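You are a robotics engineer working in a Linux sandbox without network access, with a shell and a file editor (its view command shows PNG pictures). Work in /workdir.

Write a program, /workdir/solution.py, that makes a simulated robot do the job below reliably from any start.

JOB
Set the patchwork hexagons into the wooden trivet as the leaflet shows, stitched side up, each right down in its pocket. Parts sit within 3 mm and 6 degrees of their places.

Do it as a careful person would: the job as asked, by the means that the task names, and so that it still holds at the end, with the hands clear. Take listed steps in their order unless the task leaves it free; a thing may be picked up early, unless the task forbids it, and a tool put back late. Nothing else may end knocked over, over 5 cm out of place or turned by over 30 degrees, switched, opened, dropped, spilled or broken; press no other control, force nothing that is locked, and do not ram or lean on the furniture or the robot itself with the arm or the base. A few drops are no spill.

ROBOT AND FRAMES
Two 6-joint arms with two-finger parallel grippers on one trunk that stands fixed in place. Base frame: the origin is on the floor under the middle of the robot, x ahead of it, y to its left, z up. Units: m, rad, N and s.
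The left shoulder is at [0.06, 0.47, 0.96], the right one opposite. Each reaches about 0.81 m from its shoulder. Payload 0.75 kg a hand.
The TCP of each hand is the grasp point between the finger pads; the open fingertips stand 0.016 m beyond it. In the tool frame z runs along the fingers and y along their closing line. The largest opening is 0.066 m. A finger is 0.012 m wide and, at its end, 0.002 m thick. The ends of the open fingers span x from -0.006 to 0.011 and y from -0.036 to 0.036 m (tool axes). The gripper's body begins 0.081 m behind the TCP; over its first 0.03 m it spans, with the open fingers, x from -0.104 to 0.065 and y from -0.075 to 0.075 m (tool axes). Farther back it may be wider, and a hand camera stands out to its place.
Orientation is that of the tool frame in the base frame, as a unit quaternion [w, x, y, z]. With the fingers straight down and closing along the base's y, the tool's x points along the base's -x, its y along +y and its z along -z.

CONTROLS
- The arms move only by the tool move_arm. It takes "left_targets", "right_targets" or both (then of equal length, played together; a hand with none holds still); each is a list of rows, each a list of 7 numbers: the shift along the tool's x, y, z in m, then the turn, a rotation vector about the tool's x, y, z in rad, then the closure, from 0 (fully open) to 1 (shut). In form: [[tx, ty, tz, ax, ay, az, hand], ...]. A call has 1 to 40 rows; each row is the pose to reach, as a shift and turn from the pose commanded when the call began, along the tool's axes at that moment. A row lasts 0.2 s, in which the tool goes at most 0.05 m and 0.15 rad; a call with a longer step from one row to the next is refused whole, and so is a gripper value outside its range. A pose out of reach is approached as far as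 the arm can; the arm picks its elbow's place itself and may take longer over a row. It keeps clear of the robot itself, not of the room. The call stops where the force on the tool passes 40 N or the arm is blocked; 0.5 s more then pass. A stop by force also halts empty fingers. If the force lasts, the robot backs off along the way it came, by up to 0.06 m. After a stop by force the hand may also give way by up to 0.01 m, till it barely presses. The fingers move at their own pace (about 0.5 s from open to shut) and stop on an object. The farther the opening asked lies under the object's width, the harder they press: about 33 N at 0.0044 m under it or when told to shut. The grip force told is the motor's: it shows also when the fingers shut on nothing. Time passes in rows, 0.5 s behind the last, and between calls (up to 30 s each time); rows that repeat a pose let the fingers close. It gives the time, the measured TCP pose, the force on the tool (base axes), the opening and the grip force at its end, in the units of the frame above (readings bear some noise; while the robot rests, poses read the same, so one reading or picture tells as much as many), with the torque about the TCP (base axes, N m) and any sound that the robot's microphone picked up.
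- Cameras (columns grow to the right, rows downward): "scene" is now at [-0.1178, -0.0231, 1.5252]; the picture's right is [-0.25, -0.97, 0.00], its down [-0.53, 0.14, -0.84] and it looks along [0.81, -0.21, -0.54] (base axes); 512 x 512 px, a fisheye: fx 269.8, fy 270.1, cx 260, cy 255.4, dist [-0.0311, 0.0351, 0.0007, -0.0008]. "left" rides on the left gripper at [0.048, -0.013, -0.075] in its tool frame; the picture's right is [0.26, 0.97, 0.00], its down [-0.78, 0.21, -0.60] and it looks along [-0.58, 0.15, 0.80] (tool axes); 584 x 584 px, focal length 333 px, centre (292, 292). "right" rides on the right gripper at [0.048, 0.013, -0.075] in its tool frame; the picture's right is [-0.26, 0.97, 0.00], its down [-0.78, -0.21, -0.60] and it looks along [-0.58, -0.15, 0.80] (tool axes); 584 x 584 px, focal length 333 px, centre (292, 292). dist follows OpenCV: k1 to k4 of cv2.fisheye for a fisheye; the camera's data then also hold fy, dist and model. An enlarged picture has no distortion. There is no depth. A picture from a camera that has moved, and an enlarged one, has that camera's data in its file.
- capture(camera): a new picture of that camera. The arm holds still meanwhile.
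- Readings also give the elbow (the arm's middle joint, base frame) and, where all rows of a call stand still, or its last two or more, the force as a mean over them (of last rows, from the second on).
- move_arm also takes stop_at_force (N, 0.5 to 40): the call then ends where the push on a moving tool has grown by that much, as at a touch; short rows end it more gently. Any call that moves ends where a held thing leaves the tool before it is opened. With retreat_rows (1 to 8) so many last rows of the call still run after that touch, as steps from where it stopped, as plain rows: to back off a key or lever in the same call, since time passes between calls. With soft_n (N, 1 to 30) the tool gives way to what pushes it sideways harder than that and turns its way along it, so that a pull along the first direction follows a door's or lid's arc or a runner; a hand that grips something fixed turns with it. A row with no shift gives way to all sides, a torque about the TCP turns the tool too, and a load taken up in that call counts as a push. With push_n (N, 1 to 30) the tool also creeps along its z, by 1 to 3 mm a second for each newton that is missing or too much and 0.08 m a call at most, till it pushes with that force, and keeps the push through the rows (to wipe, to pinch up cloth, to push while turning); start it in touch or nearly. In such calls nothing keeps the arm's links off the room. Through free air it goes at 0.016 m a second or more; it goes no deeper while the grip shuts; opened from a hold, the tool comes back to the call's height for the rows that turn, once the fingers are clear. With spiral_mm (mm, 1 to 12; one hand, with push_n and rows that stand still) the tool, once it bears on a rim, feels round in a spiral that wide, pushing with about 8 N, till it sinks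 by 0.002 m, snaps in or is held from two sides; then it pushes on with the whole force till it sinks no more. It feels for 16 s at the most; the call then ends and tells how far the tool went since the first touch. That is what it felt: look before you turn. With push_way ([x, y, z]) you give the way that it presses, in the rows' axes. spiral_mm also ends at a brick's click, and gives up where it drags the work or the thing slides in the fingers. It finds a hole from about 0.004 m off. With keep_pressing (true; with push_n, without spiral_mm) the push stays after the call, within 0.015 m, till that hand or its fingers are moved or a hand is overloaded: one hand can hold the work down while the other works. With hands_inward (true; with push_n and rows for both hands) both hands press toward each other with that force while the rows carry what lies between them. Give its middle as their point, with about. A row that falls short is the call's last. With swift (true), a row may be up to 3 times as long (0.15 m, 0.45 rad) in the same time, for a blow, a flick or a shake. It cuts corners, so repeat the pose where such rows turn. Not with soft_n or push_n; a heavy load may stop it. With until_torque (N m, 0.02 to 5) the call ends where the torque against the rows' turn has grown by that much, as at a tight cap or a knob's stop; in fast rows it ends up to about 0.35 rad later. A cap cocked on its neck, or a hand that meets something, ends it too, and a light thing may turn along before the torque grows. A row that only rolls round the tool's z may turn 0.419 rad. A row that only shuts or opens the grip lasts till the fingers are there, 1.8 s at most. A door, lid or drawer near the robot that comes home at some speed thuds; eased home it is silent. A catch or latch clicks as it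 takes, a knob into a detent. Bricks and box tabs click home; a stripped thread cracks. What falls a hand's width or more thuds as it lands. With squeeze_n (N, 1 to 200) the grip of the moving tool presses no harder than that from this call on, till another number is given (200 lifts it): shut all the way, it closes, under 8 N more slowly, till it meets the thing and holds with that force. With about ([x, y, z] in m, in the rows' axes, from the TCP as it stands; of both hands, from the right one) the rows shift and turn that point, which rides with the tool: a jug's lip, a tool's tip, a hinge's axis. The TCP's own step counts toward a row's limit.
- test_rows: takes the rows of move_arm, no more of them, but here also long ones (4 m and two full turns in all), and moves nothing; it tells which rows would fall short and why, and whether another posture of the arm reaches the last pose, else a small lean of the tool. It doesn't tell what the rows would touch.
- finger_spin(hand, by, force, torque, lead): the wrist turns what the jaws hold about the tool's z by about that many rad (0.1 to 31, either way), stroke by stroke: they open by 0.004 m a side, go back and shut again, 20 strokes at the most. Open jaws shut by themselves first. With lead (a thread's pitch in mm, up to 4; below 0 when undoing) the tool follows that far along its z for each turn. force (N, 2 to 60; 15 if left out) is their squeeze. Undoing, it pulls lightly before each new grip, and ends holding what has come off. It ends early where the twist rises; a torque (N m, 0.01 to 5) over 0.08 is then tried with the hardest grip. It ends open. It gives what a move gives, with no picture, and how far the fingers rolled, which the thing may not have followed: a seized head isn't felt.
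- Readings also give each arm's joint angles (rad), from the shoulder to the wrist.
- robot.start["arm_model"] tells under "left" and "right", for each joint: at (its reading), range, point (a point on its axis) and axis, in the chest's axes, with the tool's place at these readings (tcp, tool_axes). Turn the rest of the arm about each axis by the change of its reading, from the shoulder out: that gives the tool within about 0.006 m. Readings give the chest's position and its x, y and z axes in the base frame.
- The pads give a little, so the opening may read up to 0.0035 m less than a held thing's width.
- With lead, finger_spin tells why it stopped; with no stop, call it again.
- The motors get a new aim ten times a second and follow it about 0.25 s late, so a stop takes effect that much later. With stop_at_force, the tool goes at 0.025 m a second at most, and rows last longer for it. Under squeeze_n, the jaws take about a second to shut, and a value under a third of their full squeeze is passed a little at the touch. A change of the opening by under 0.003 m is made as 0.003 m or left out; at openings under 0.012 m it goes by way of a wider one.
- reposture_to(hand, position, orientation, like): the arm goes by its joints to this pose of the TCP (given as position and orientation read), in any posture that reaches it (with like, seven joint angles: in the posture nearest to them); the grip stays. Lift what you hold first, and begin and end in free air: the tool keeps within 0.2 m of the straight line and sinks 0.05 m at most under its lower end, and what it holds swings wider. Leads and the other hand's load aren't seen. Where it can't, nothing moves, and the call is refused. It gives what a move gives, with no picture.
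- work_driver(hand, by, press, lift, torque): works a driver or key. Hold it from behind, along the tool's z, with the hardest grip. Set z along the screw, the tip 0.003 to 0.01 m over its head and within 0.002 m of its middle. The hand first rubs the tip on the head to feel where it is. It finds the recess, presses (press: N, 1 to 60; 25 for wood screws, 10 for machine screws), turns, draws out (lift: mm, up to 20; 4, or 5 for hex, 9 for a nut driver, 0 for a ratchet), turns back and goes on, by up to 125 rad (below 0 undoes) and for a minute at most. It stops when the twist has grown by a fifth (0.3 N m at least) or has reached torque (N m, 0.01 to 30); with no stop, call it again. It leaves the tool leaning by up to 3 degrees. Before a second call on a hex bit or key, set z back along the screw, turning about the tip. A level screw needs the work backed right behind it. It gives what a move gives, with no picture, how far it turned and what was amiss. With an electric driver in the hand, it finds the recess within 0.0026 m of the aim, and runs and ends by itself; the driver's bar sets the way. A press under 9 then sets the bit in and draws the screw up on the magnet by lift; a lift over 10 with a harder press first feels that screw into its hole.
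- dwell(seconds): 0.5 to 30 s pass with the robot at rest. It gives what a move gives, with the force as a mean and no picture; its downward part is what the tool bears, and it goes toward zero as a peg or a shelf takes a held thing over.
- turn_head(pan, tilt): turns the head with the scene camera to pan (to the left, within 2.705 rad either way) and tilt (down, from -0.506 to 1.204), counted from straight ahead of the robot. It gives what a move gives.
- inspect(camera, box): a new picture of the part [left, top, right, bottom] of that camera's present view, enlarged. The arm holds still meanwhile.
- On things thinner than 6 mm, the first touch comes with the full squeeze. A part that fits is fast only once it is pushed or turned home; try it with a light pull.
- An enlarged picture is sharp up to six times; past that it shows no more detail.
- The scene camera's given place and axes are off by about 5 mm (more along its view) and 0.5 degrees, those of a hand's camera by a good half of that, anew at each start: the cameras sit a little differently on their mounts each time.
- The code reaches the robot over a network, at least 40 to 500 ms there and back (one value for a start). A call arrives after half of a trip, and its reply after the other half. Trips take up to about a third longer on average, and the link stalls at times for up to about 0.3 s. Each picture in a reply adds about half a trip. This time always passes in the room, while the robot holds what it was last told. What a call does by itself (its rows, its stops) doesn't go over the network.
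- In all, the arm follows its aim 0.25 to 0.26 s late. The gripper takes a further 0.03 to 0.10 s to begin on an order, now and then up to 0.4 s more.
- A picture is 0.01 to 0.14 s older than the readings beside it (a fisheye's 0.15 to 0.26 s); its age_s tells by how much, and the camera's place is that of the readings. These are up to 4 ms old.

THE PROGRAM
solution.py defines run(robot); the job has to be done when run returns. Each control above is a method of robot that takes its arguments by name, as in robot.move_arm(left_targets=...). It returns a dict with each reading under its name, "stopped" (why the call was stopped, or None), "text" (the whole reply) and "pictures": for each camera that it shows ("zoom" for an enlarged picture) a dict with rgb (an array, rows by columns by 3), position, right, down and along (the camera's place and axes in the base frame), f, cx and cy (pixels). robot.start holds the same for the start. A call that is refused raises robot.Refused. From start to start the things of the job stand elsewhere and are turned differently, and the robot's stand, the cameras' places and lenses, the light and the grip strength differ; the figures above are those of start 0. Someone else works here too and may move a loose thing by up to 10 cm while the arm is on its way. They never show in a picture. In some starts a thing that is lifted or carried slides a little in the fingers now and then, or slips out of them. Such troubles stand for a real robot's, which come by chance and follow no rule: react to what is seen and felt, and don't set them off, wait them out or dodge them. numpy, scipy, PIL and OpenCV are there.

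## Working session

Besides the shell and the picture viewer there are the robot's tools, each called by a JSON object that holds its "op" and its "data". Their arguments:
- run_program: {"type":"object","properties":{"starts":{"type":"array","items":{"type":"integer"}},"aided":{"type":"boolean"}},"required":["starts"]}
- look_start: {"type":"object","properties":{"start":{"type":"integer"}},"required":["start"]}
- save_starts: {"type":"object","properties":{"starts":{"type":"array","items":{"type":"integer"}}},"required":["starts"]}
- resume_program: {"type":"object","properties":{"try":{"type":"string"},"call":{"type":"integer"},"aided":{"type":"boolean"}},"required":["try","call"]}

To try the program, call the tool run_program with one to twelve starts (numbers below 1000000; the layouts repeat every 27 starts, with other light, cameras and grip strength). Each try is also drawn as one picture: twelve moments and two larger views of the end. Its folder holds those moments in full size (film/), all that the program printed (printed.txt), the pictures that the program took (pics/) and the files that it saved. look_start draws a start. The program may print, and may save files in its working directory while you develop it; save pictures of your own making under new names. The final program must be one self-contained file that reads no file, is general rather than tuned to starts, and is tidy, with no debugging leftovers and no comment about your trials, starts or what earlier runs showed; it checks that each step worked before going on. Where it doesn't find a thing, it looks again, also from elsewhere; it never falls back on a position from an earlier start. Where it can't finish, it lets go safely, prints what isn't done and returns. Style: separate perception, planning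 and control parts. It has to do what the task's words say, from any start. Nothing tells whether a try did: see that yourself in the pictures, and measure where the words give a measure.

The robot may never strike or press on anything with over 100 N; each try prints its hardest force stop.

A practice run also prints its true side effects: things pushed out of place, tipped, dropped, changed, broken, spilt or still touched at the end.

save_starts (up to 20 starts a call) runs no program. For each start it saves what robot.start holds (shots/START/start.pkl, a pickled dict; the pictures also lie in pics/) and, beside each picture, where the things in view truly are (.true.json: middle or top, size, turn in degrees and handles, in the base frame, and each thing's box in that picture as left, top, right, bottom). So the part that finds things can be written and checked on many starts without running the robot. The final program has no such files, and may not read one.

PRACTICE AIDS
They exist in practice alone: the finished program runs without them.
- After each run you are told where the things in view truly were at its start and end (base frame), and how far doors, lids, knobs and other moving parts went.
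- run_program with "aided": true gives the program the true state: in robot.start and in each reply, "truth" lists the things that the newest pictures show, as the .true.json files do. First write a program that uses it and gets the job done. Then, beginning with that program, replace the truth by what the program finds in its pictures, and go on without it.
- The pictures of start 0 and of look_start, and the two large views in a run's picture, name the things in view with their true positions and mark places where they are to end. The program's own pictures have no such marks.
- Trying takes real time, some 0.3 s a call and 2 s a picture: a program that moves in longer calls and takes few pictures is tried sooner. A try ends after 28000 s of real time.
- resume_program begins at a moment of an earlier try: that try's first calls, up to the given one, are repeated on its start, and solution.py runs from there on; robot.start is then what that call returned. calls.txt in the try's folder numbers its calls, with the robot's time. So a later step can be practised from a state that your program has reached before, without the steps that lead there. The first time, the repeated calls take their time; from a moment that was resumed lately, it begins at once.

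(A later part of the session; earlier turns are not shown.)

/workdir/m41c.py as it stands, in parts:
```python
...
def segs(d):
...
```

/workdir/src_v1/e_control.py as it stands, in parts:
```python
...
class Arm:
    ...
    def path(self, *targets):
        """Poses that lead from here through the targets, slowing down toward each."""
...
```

View /workdir/end043_0.png

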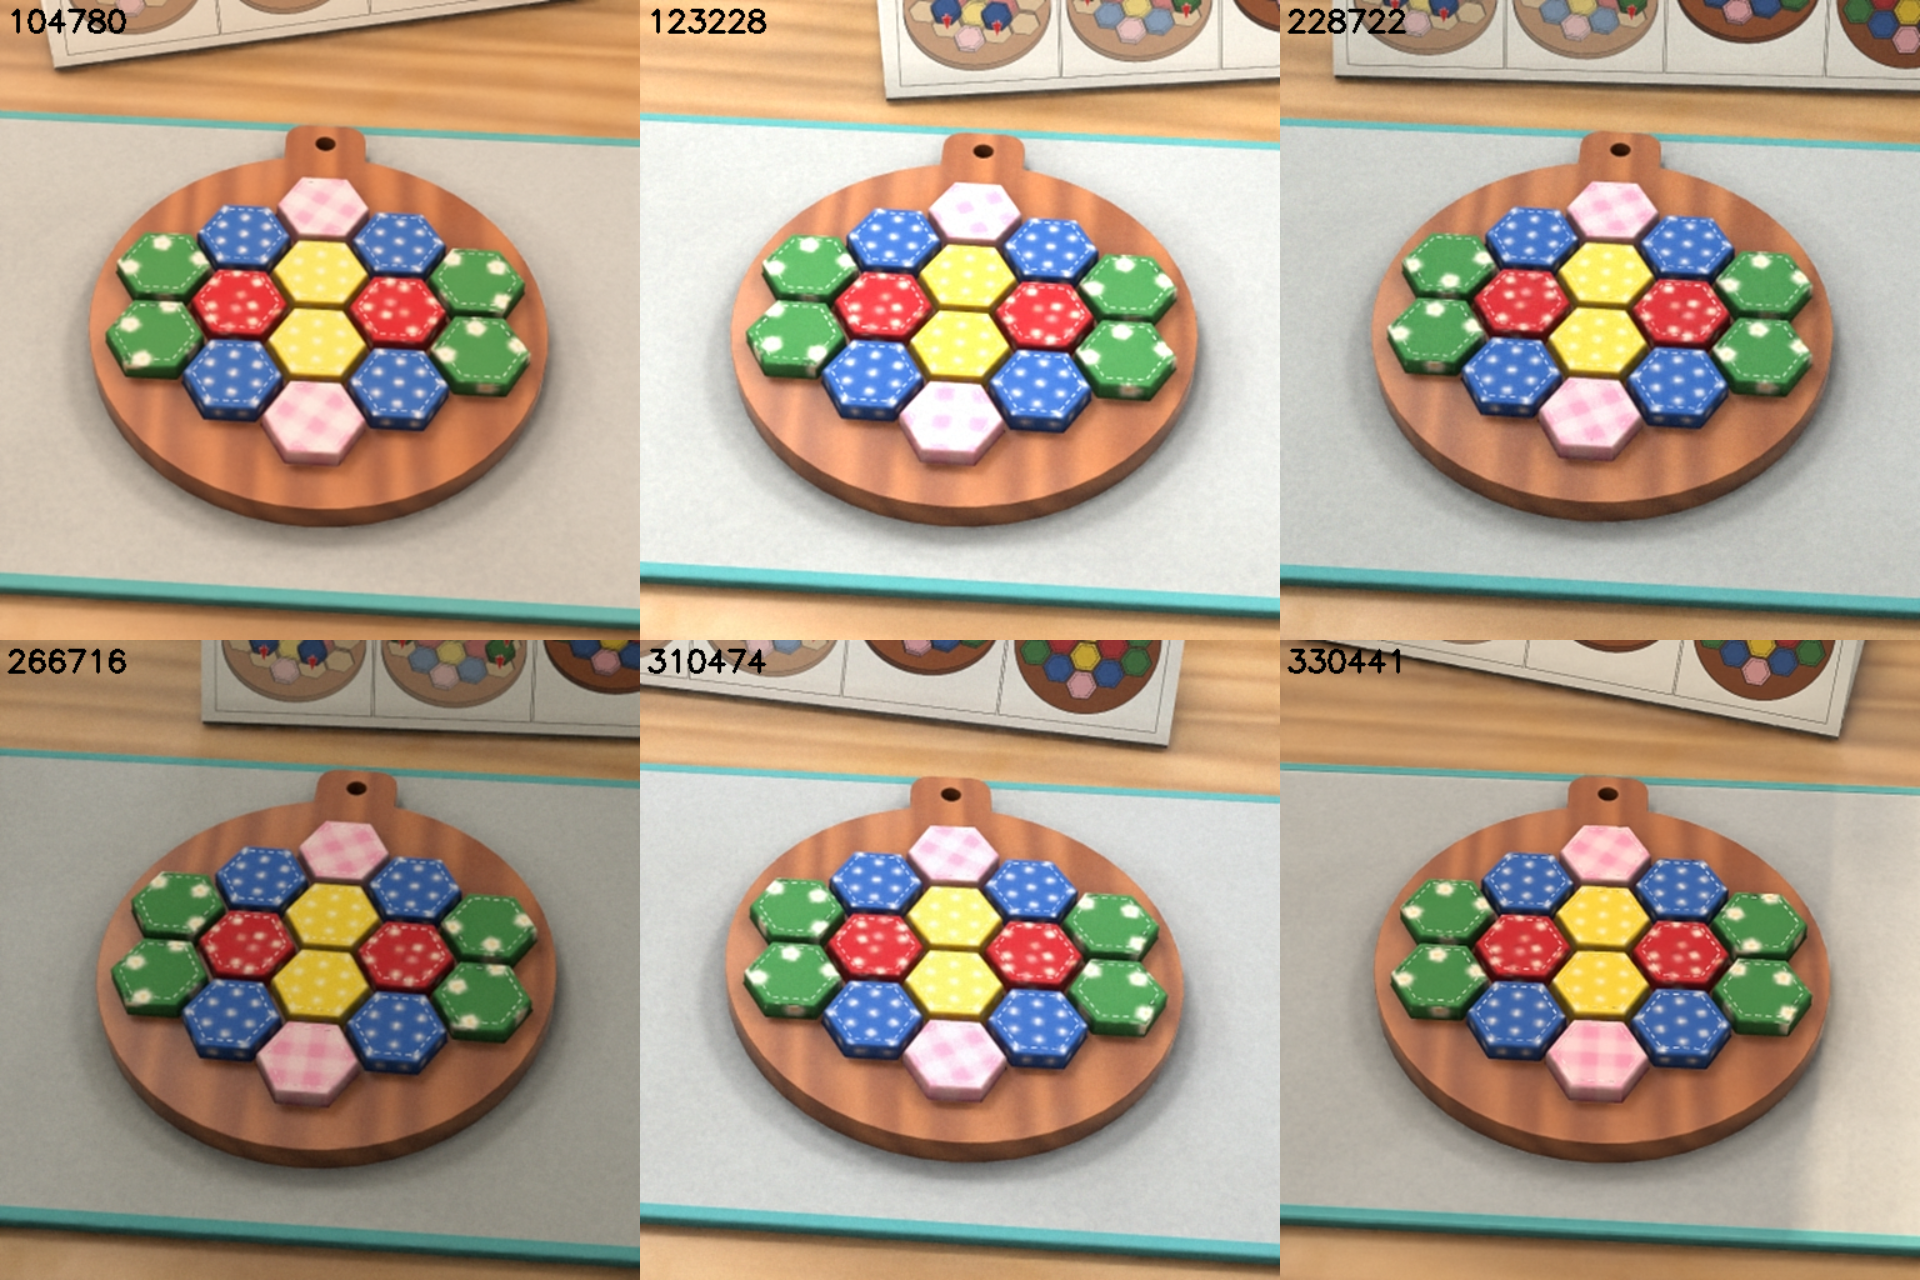

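View /workdir/end043_1.png

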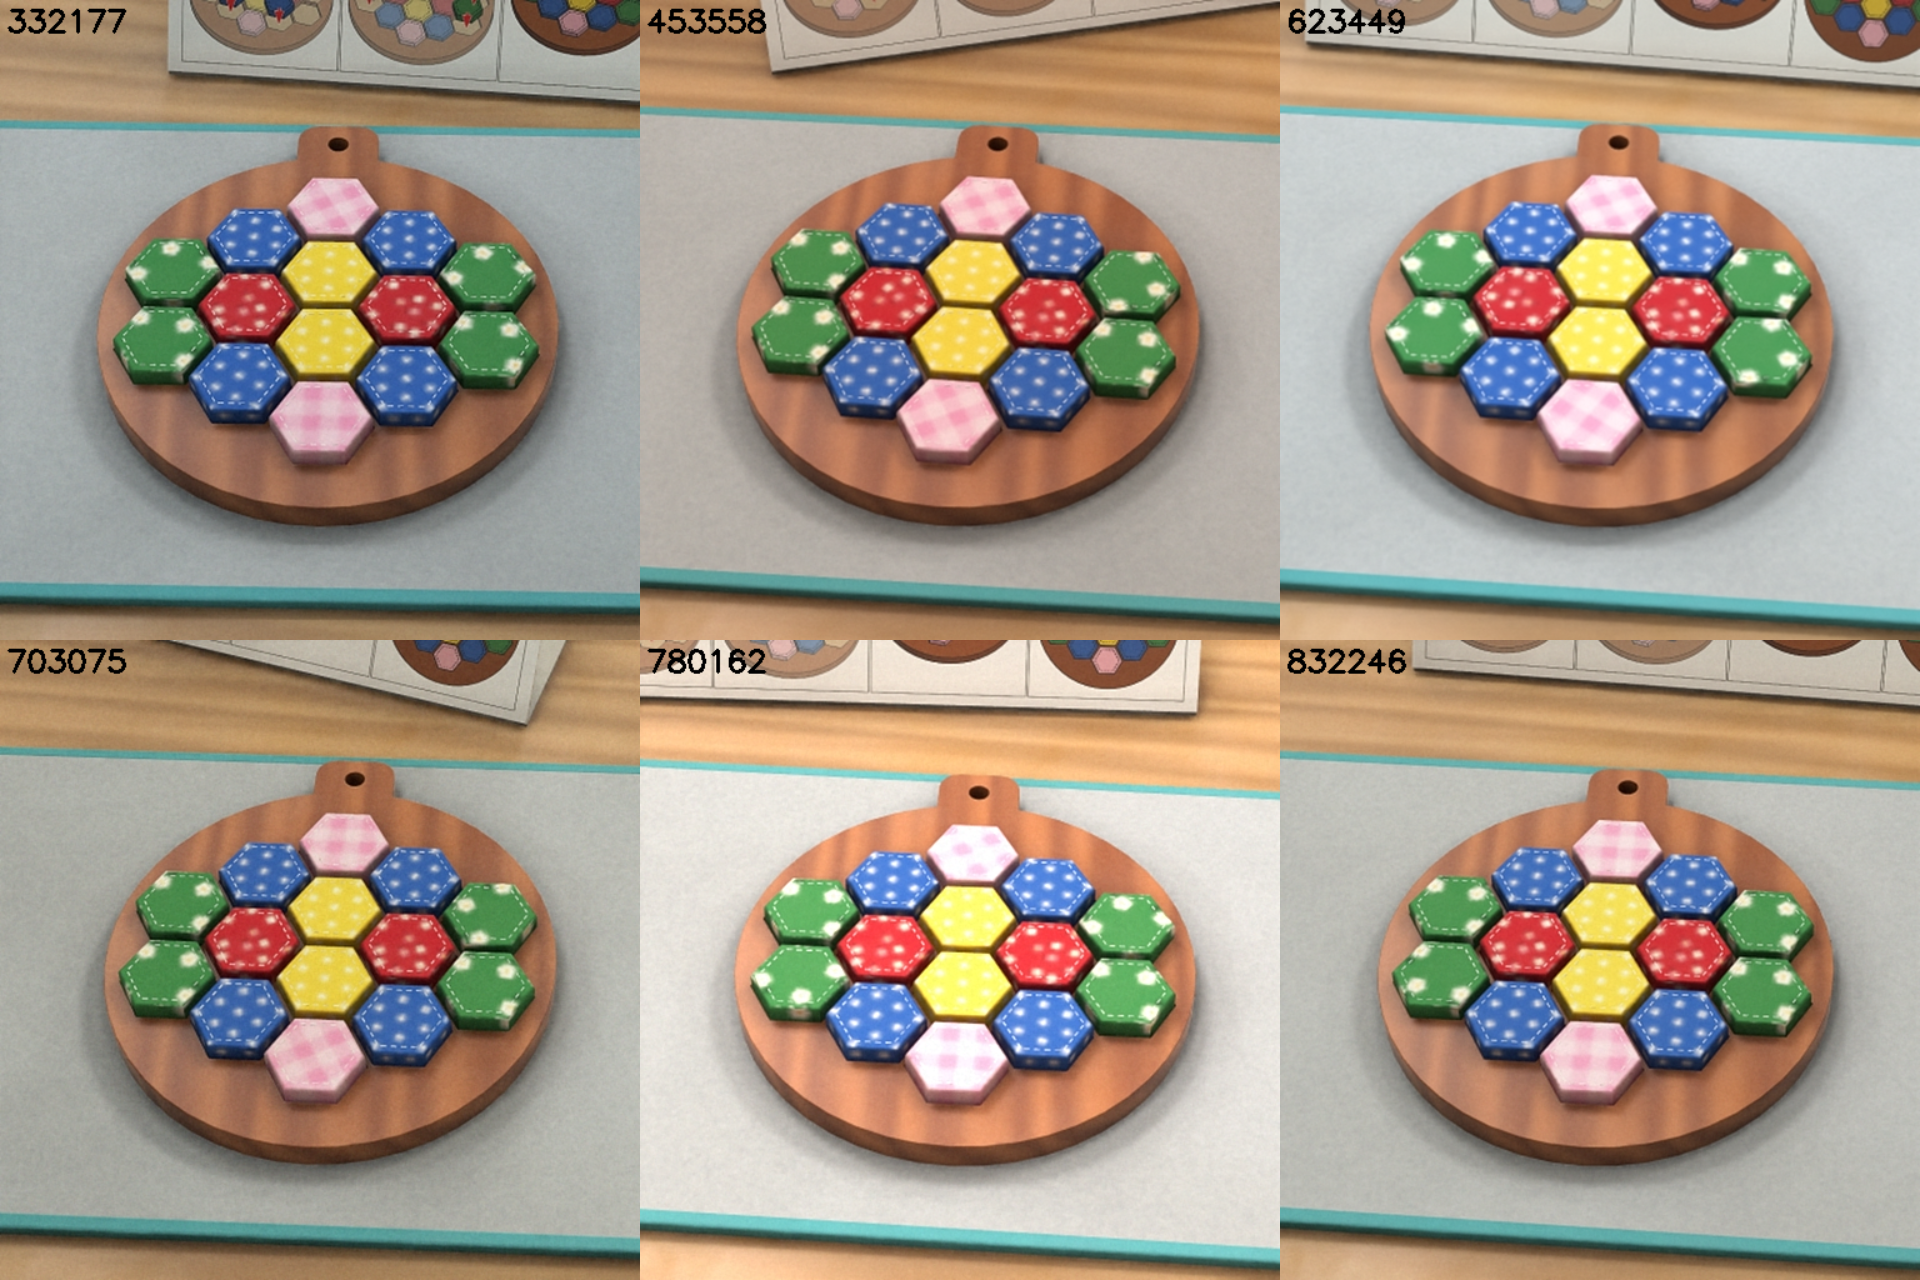

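```bash
cd /workdir && cat m41c.py; echo ------; cat m41d.py; echo -----; sed -n 200,232p runs/043_start123228/calls.txt; grep -n dwell runs/043_start*/calls.txt
```

```text
import glob,os,cv2,numpy as np,json,re,sys
def segs(d):
    ps=sorted(p for p in glob.glob(d+'/pics/*.png') if not os.path.basename(p).startswith('000'))
    calls=[l.split() for l in open(d+'/calls.txt')]
    t=''.join({'move_arm':'m','capture':'c','inspect':'I','reposture_to':'R','turn_head':'h','dwell':'D'}[c[3]] for c in calls)
    assert len(ps)==t.count('c')+t.count('I'),(d,len(ps),t.count('c')+t.count('I'))
    out=[];it=iter(ps)
    for g in re.split(r'(?<=I)(?=[^I])',t):
        out.append((g,[next(it) for ch in g if ch in 'cI']))
    return out
if __name__=='__main__':
    RUN=sys.argv[1]
    rows=[]
    for d in sorted(glob.glob(f'runs/{RUN}_start*'),key=lambda d:int(d.split('start')[1])):
        s=d.split('start')[1]
        S=segs(d)
        good=[p for g,p in S[1:] if g.endswith('cmmcRII')]
        print(s,len(good),'extra:',[(k,g) for k,(g,p) in enumerate(S) if k and (not g.endswith('cmmcRII') or len(g)>27)])
        ims=[]
        for k in (0,1,4,5):
            p=[p for p in good[k] if 'zoom' not in p][-2]
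            im=cv2.imread(p)[170:420,167:417].copy()
            cv2.putText(im,s,(5,20),0,0.6,(0,0,255),2)
            ims.append(im)
        rows.append(np.hstack(ims))
    while len(rows)%2: rows.append(rows[0]*0)
    h=len(rows)//2
    cv2.imwrite(f'stitch{RUN}.png',np.hstack([np.vstack(rows[:h]),np.vstack(rows[h:])]))
------
import sys; from m41c import *
def row(ps,tag,n=6,size=325):
    ims=[]
    for p in ps[:n]+[None]*(n-len(ps)):
        im=np.zeros((size,size,3),np.uint8) if p is None else cv2.resize(cv2.imread(p),(size,size),interpolation=cv2.INTER_AREA)
        if p: cv2.putText(im,f'{tag} '+os.path.basename(p),(5,20),0,0.55,(0,0,255),2)
        ims.append(im)
    return np.hstack(ims)
def around(run,s,k,n=6):
    S=segs(f'runs/{run}_start{s}')
    before=[p for p in S[k-1][1] if 'zoom' in p][0]
    hand=[p for p in S[k][1] if 'zoom' not in p]
    after=[p for p in S[k][1] if 'zoom' in p][0]
    hand=hand if len(hand)<=n-2 else hand[:1]+hand[-(n-3):]
    return row([before]+hand+[None]*(n-2-len(hand))+[after],s,n)
if __name__=='__main__':
    run=sys.argv[1]
    cv2.imwrite('extra.png',np.vstack([around(run,*map(int,a.split(':'))) for a in sys.argv[2:]]))
-----
200 309.3 s inspect
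201 310.4 s inspect
202 313.4 s reposture_to
203 313.5 s capture
204 315.6 s move_arm
205 315.8 s capture
206 317.5 s move_arm
207 319.0 s move_arm
208 321.2 s move_arm
209 321.4 s capture
210 323.2 s move_arm
211 327.3 s move_arm
212 327.4 s capture
213 329.6 s move_arm
214 329.7 s capture
215 333.6 s move_arm
216 333.7 s capture
217 335.2 s move_arm
218 336.8 s dwell
219 338.9 s move_arm
220 339.0 s capture
221 341.5 s reposture_to
222 341.6 s inspect
223 342.4 s inspect
224 345.6 s reposture_to
225 345.8 s capture
226 347.9 s move_arm
227 348.1 s capture
228 349.8 s move_arm
229 351.2 s move_arm
230 352.6 s move_arm
231 354.9 s move_arm
232 355.0 s capture
runs/043_start104780/calls.txt:134:134 200.8 s dwell
runs/043_start123228/calls.txt:218:218 336.8 s dwell
```

```bash
cd /workdir && python m41d.py 043 104780:3 104780:7 104780:8 123228:10 123228:11 310474:16 && cp extra.png extra043a.png && python m41d.py 043 330441:12 623449:3 832246:4 832246:7 832246:16 310474:2 && cp extra.png extra043b.png; python - <<'E'
from m41c import *
for s in (104780,123228,310474,832246):
    S=segs(f'runs/043_start{s}')
    print(s)
    for k,(g,p) in enumerate(S): print('  ',k,g,os.path.basename(p[0]) if p else '')
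E
```

```text
104780
   0 RRhcI 005_scene.png
   1 RcmcmmmcmmcmcmcmcmmcRII 008_left.png
   2 RcmcmmmmcmmcmcmcmmcRII 036_left.png
   3 RcmcmRII 063_right.png
   4 RcmcmmmcmmcmcmcmmcRII 073_right.png
   5 RcmcmmmcmmcmcmcmcmmcRII 099_right.png
   6 RcmcmmmcmmcmcmcmmcRII 127_left.png
   7 RcmcmmmcmmDmRII 151_right.png
   8 RcmcmmmcmmcmcmcmmcRII 168_right.png
   9 RcmcmmmcmmcmcmcmmcRII 191_left.png
   10 RcmcmmmcmmcmcmcmmcRII 214_right.png
   11 RcmcmmmcmmcmcmcmmcRII 237_right.png
   12 RcmcmmmcmmcmcmcmmcRII 260_left.png
   13 RcmcmmmcmmcmcmcmmcRII 283_right.png
   14 RcmcmmmcmmmmmcmmcmcmcmmcRII 305_left.png
   15 RcmcmmmcmmcmcmcmmcRII 334_right.png
   16 RcmcmmmcmmcmcmcmmcRII 356_left.png
123228
   0 RRhcI 005_scene.png
   1 RcmcmmmcmmcmcmcmmcRII 008_left.png
   2 RcmcmmmcmmmmmcmmcmcmcmmcRII 034_left.png
   3 RcmcmmmcmmcmcmcmmcRII 067_right.png
   4 RcmcmmmcmmcmmmmmRII 093_right.png
   5 RcmcmmmcmmcmcmcmmcRII 116_left.png
   6 RcmcmmmcmmcmcmcmmcRII 141_left.png
   7 RcRRcmcmmmcmmcmmmmmRII 165_right.png
   8 RcmcmmmcmmcmcmcmmcRII 190_left.png
   9 RcmcmmmcmmcmcmcmcmmcRII 213_right.png
   10 RcmcmmmcmmcmcmcmDmcRII 238_left.png
   11 RcmcmmmmcmmcmcmcmmcRII 262_left.png
   12 RcmcmmmcmmcmcmcmmcRII 285_left.png
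   13 RcmcmmmcmmcmcmcmmcRII 308_right.png
   14 RcmcmmmcmmcmcmcmcmmcRII 330_left.png
   15 RcmcmmmmcmmcmcmcmmcRII 354_right.png
   16 RcRRcmcmmmcmmcmcmcmmcRII 378_left.png
310474
   0 RRhcI 005_scene.png
   1 RcmcmmmcmmmmmcmmcmcmcmmcRII 008_left.png
   2 RcmcmmmcmmmmmcmmmmmcmmcmmmmRII 043_left.png
   3 RcmcmmmcmmcmcmcmcmmcRII 081_right.png
   4 RcmcmmmcmmcmcmcmmcRII 109_right.png
   5 RcmcmmmmcmmmmmcmmcmcmcmcmmcRII 134_right.png
   6 RcmcmmmcmmmmmcmmcmcmcmcmmcRII 168_left.png
   7 RcmcmmmcmmmmmcmmcmcmcmmcRII 200_right.png
   8 RcmcmmmcmmcmcmcmmcRII 230_right.png
   9 RcmcmmmcmmcmcmcmmcRII 253_left.png
   10 RcRRcRRcmcmmmcmmcmcmcmcmcmcmmcRII 276_right.png
   11 RcmcmmmmcmmcmmmmRII 311_left.png
   12 RcmcmmmcmmcmcmcmmcRII 332_right.png
   13 RcmcmmmcmmmmmcmmcmcmcmmcRII 354_right.png
   14 RcmcmmmcmmcmcmcmcmcmcmcmcmmcRII 382_left.png
   15 RcmcmmmcmmcmcmcmmcRII 415_left.png
   16 RcRII 437_right.png
   17 RcmcmmmcmmcmcmcmmcRII 442_right.png
832246
   0 RRhcI 005_scene.png
   1 RcmcmmmmcmmcmcmcmcmmcRII 008_left.png
   2 RcmcmmmmcmmmmmcmmcmcmcmmcRII 039_left.png
   3 RcmcmmmcmmmmmcmmcmcmcmmcRII 075_right.png
   4 RcmcmmmcmmcmmmmRII 109_right.png
   5 RcmcmmmcmmmmmcmmcmcmcmcmmcRII 130_left.png
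   6 RcmcmmmmcmmmmmcmmcmcmcmmcRII 163_left.png
   7 RcmcmmmcmmcmmmmmRII 195_right.png
   8 RcmcmmmcmmcmcmcmcmcmmcRII 216_left.png
   9 RcmcmmmmcmmcmcmcmmcRII 243_left.png
   10 RcmcmmmmcmmmmmcmmcmcmcmmcRII 267_left.png
   11 RcmcmmmcmmcmcmcmmcRII 297_left.png
   12 RcmcmmmmmcmmmmmcmmcmcmcmmcRII 319_left.png
   13 RcmcmmmcmmcmcmcmmcRII 350_right.png
   14 RcmcmmmcmmcmcmcmmcRII 372_left.png
   15 RcmcmcmmmcmmcmcmcmmcRII 394_left.png
   16 RcmcmmmmcmmcmmmmRII 419_right.png
   17 RcmcmmmmcmmmmmcmmmmmcmmcmcmcmmcRII 439_left.png
```

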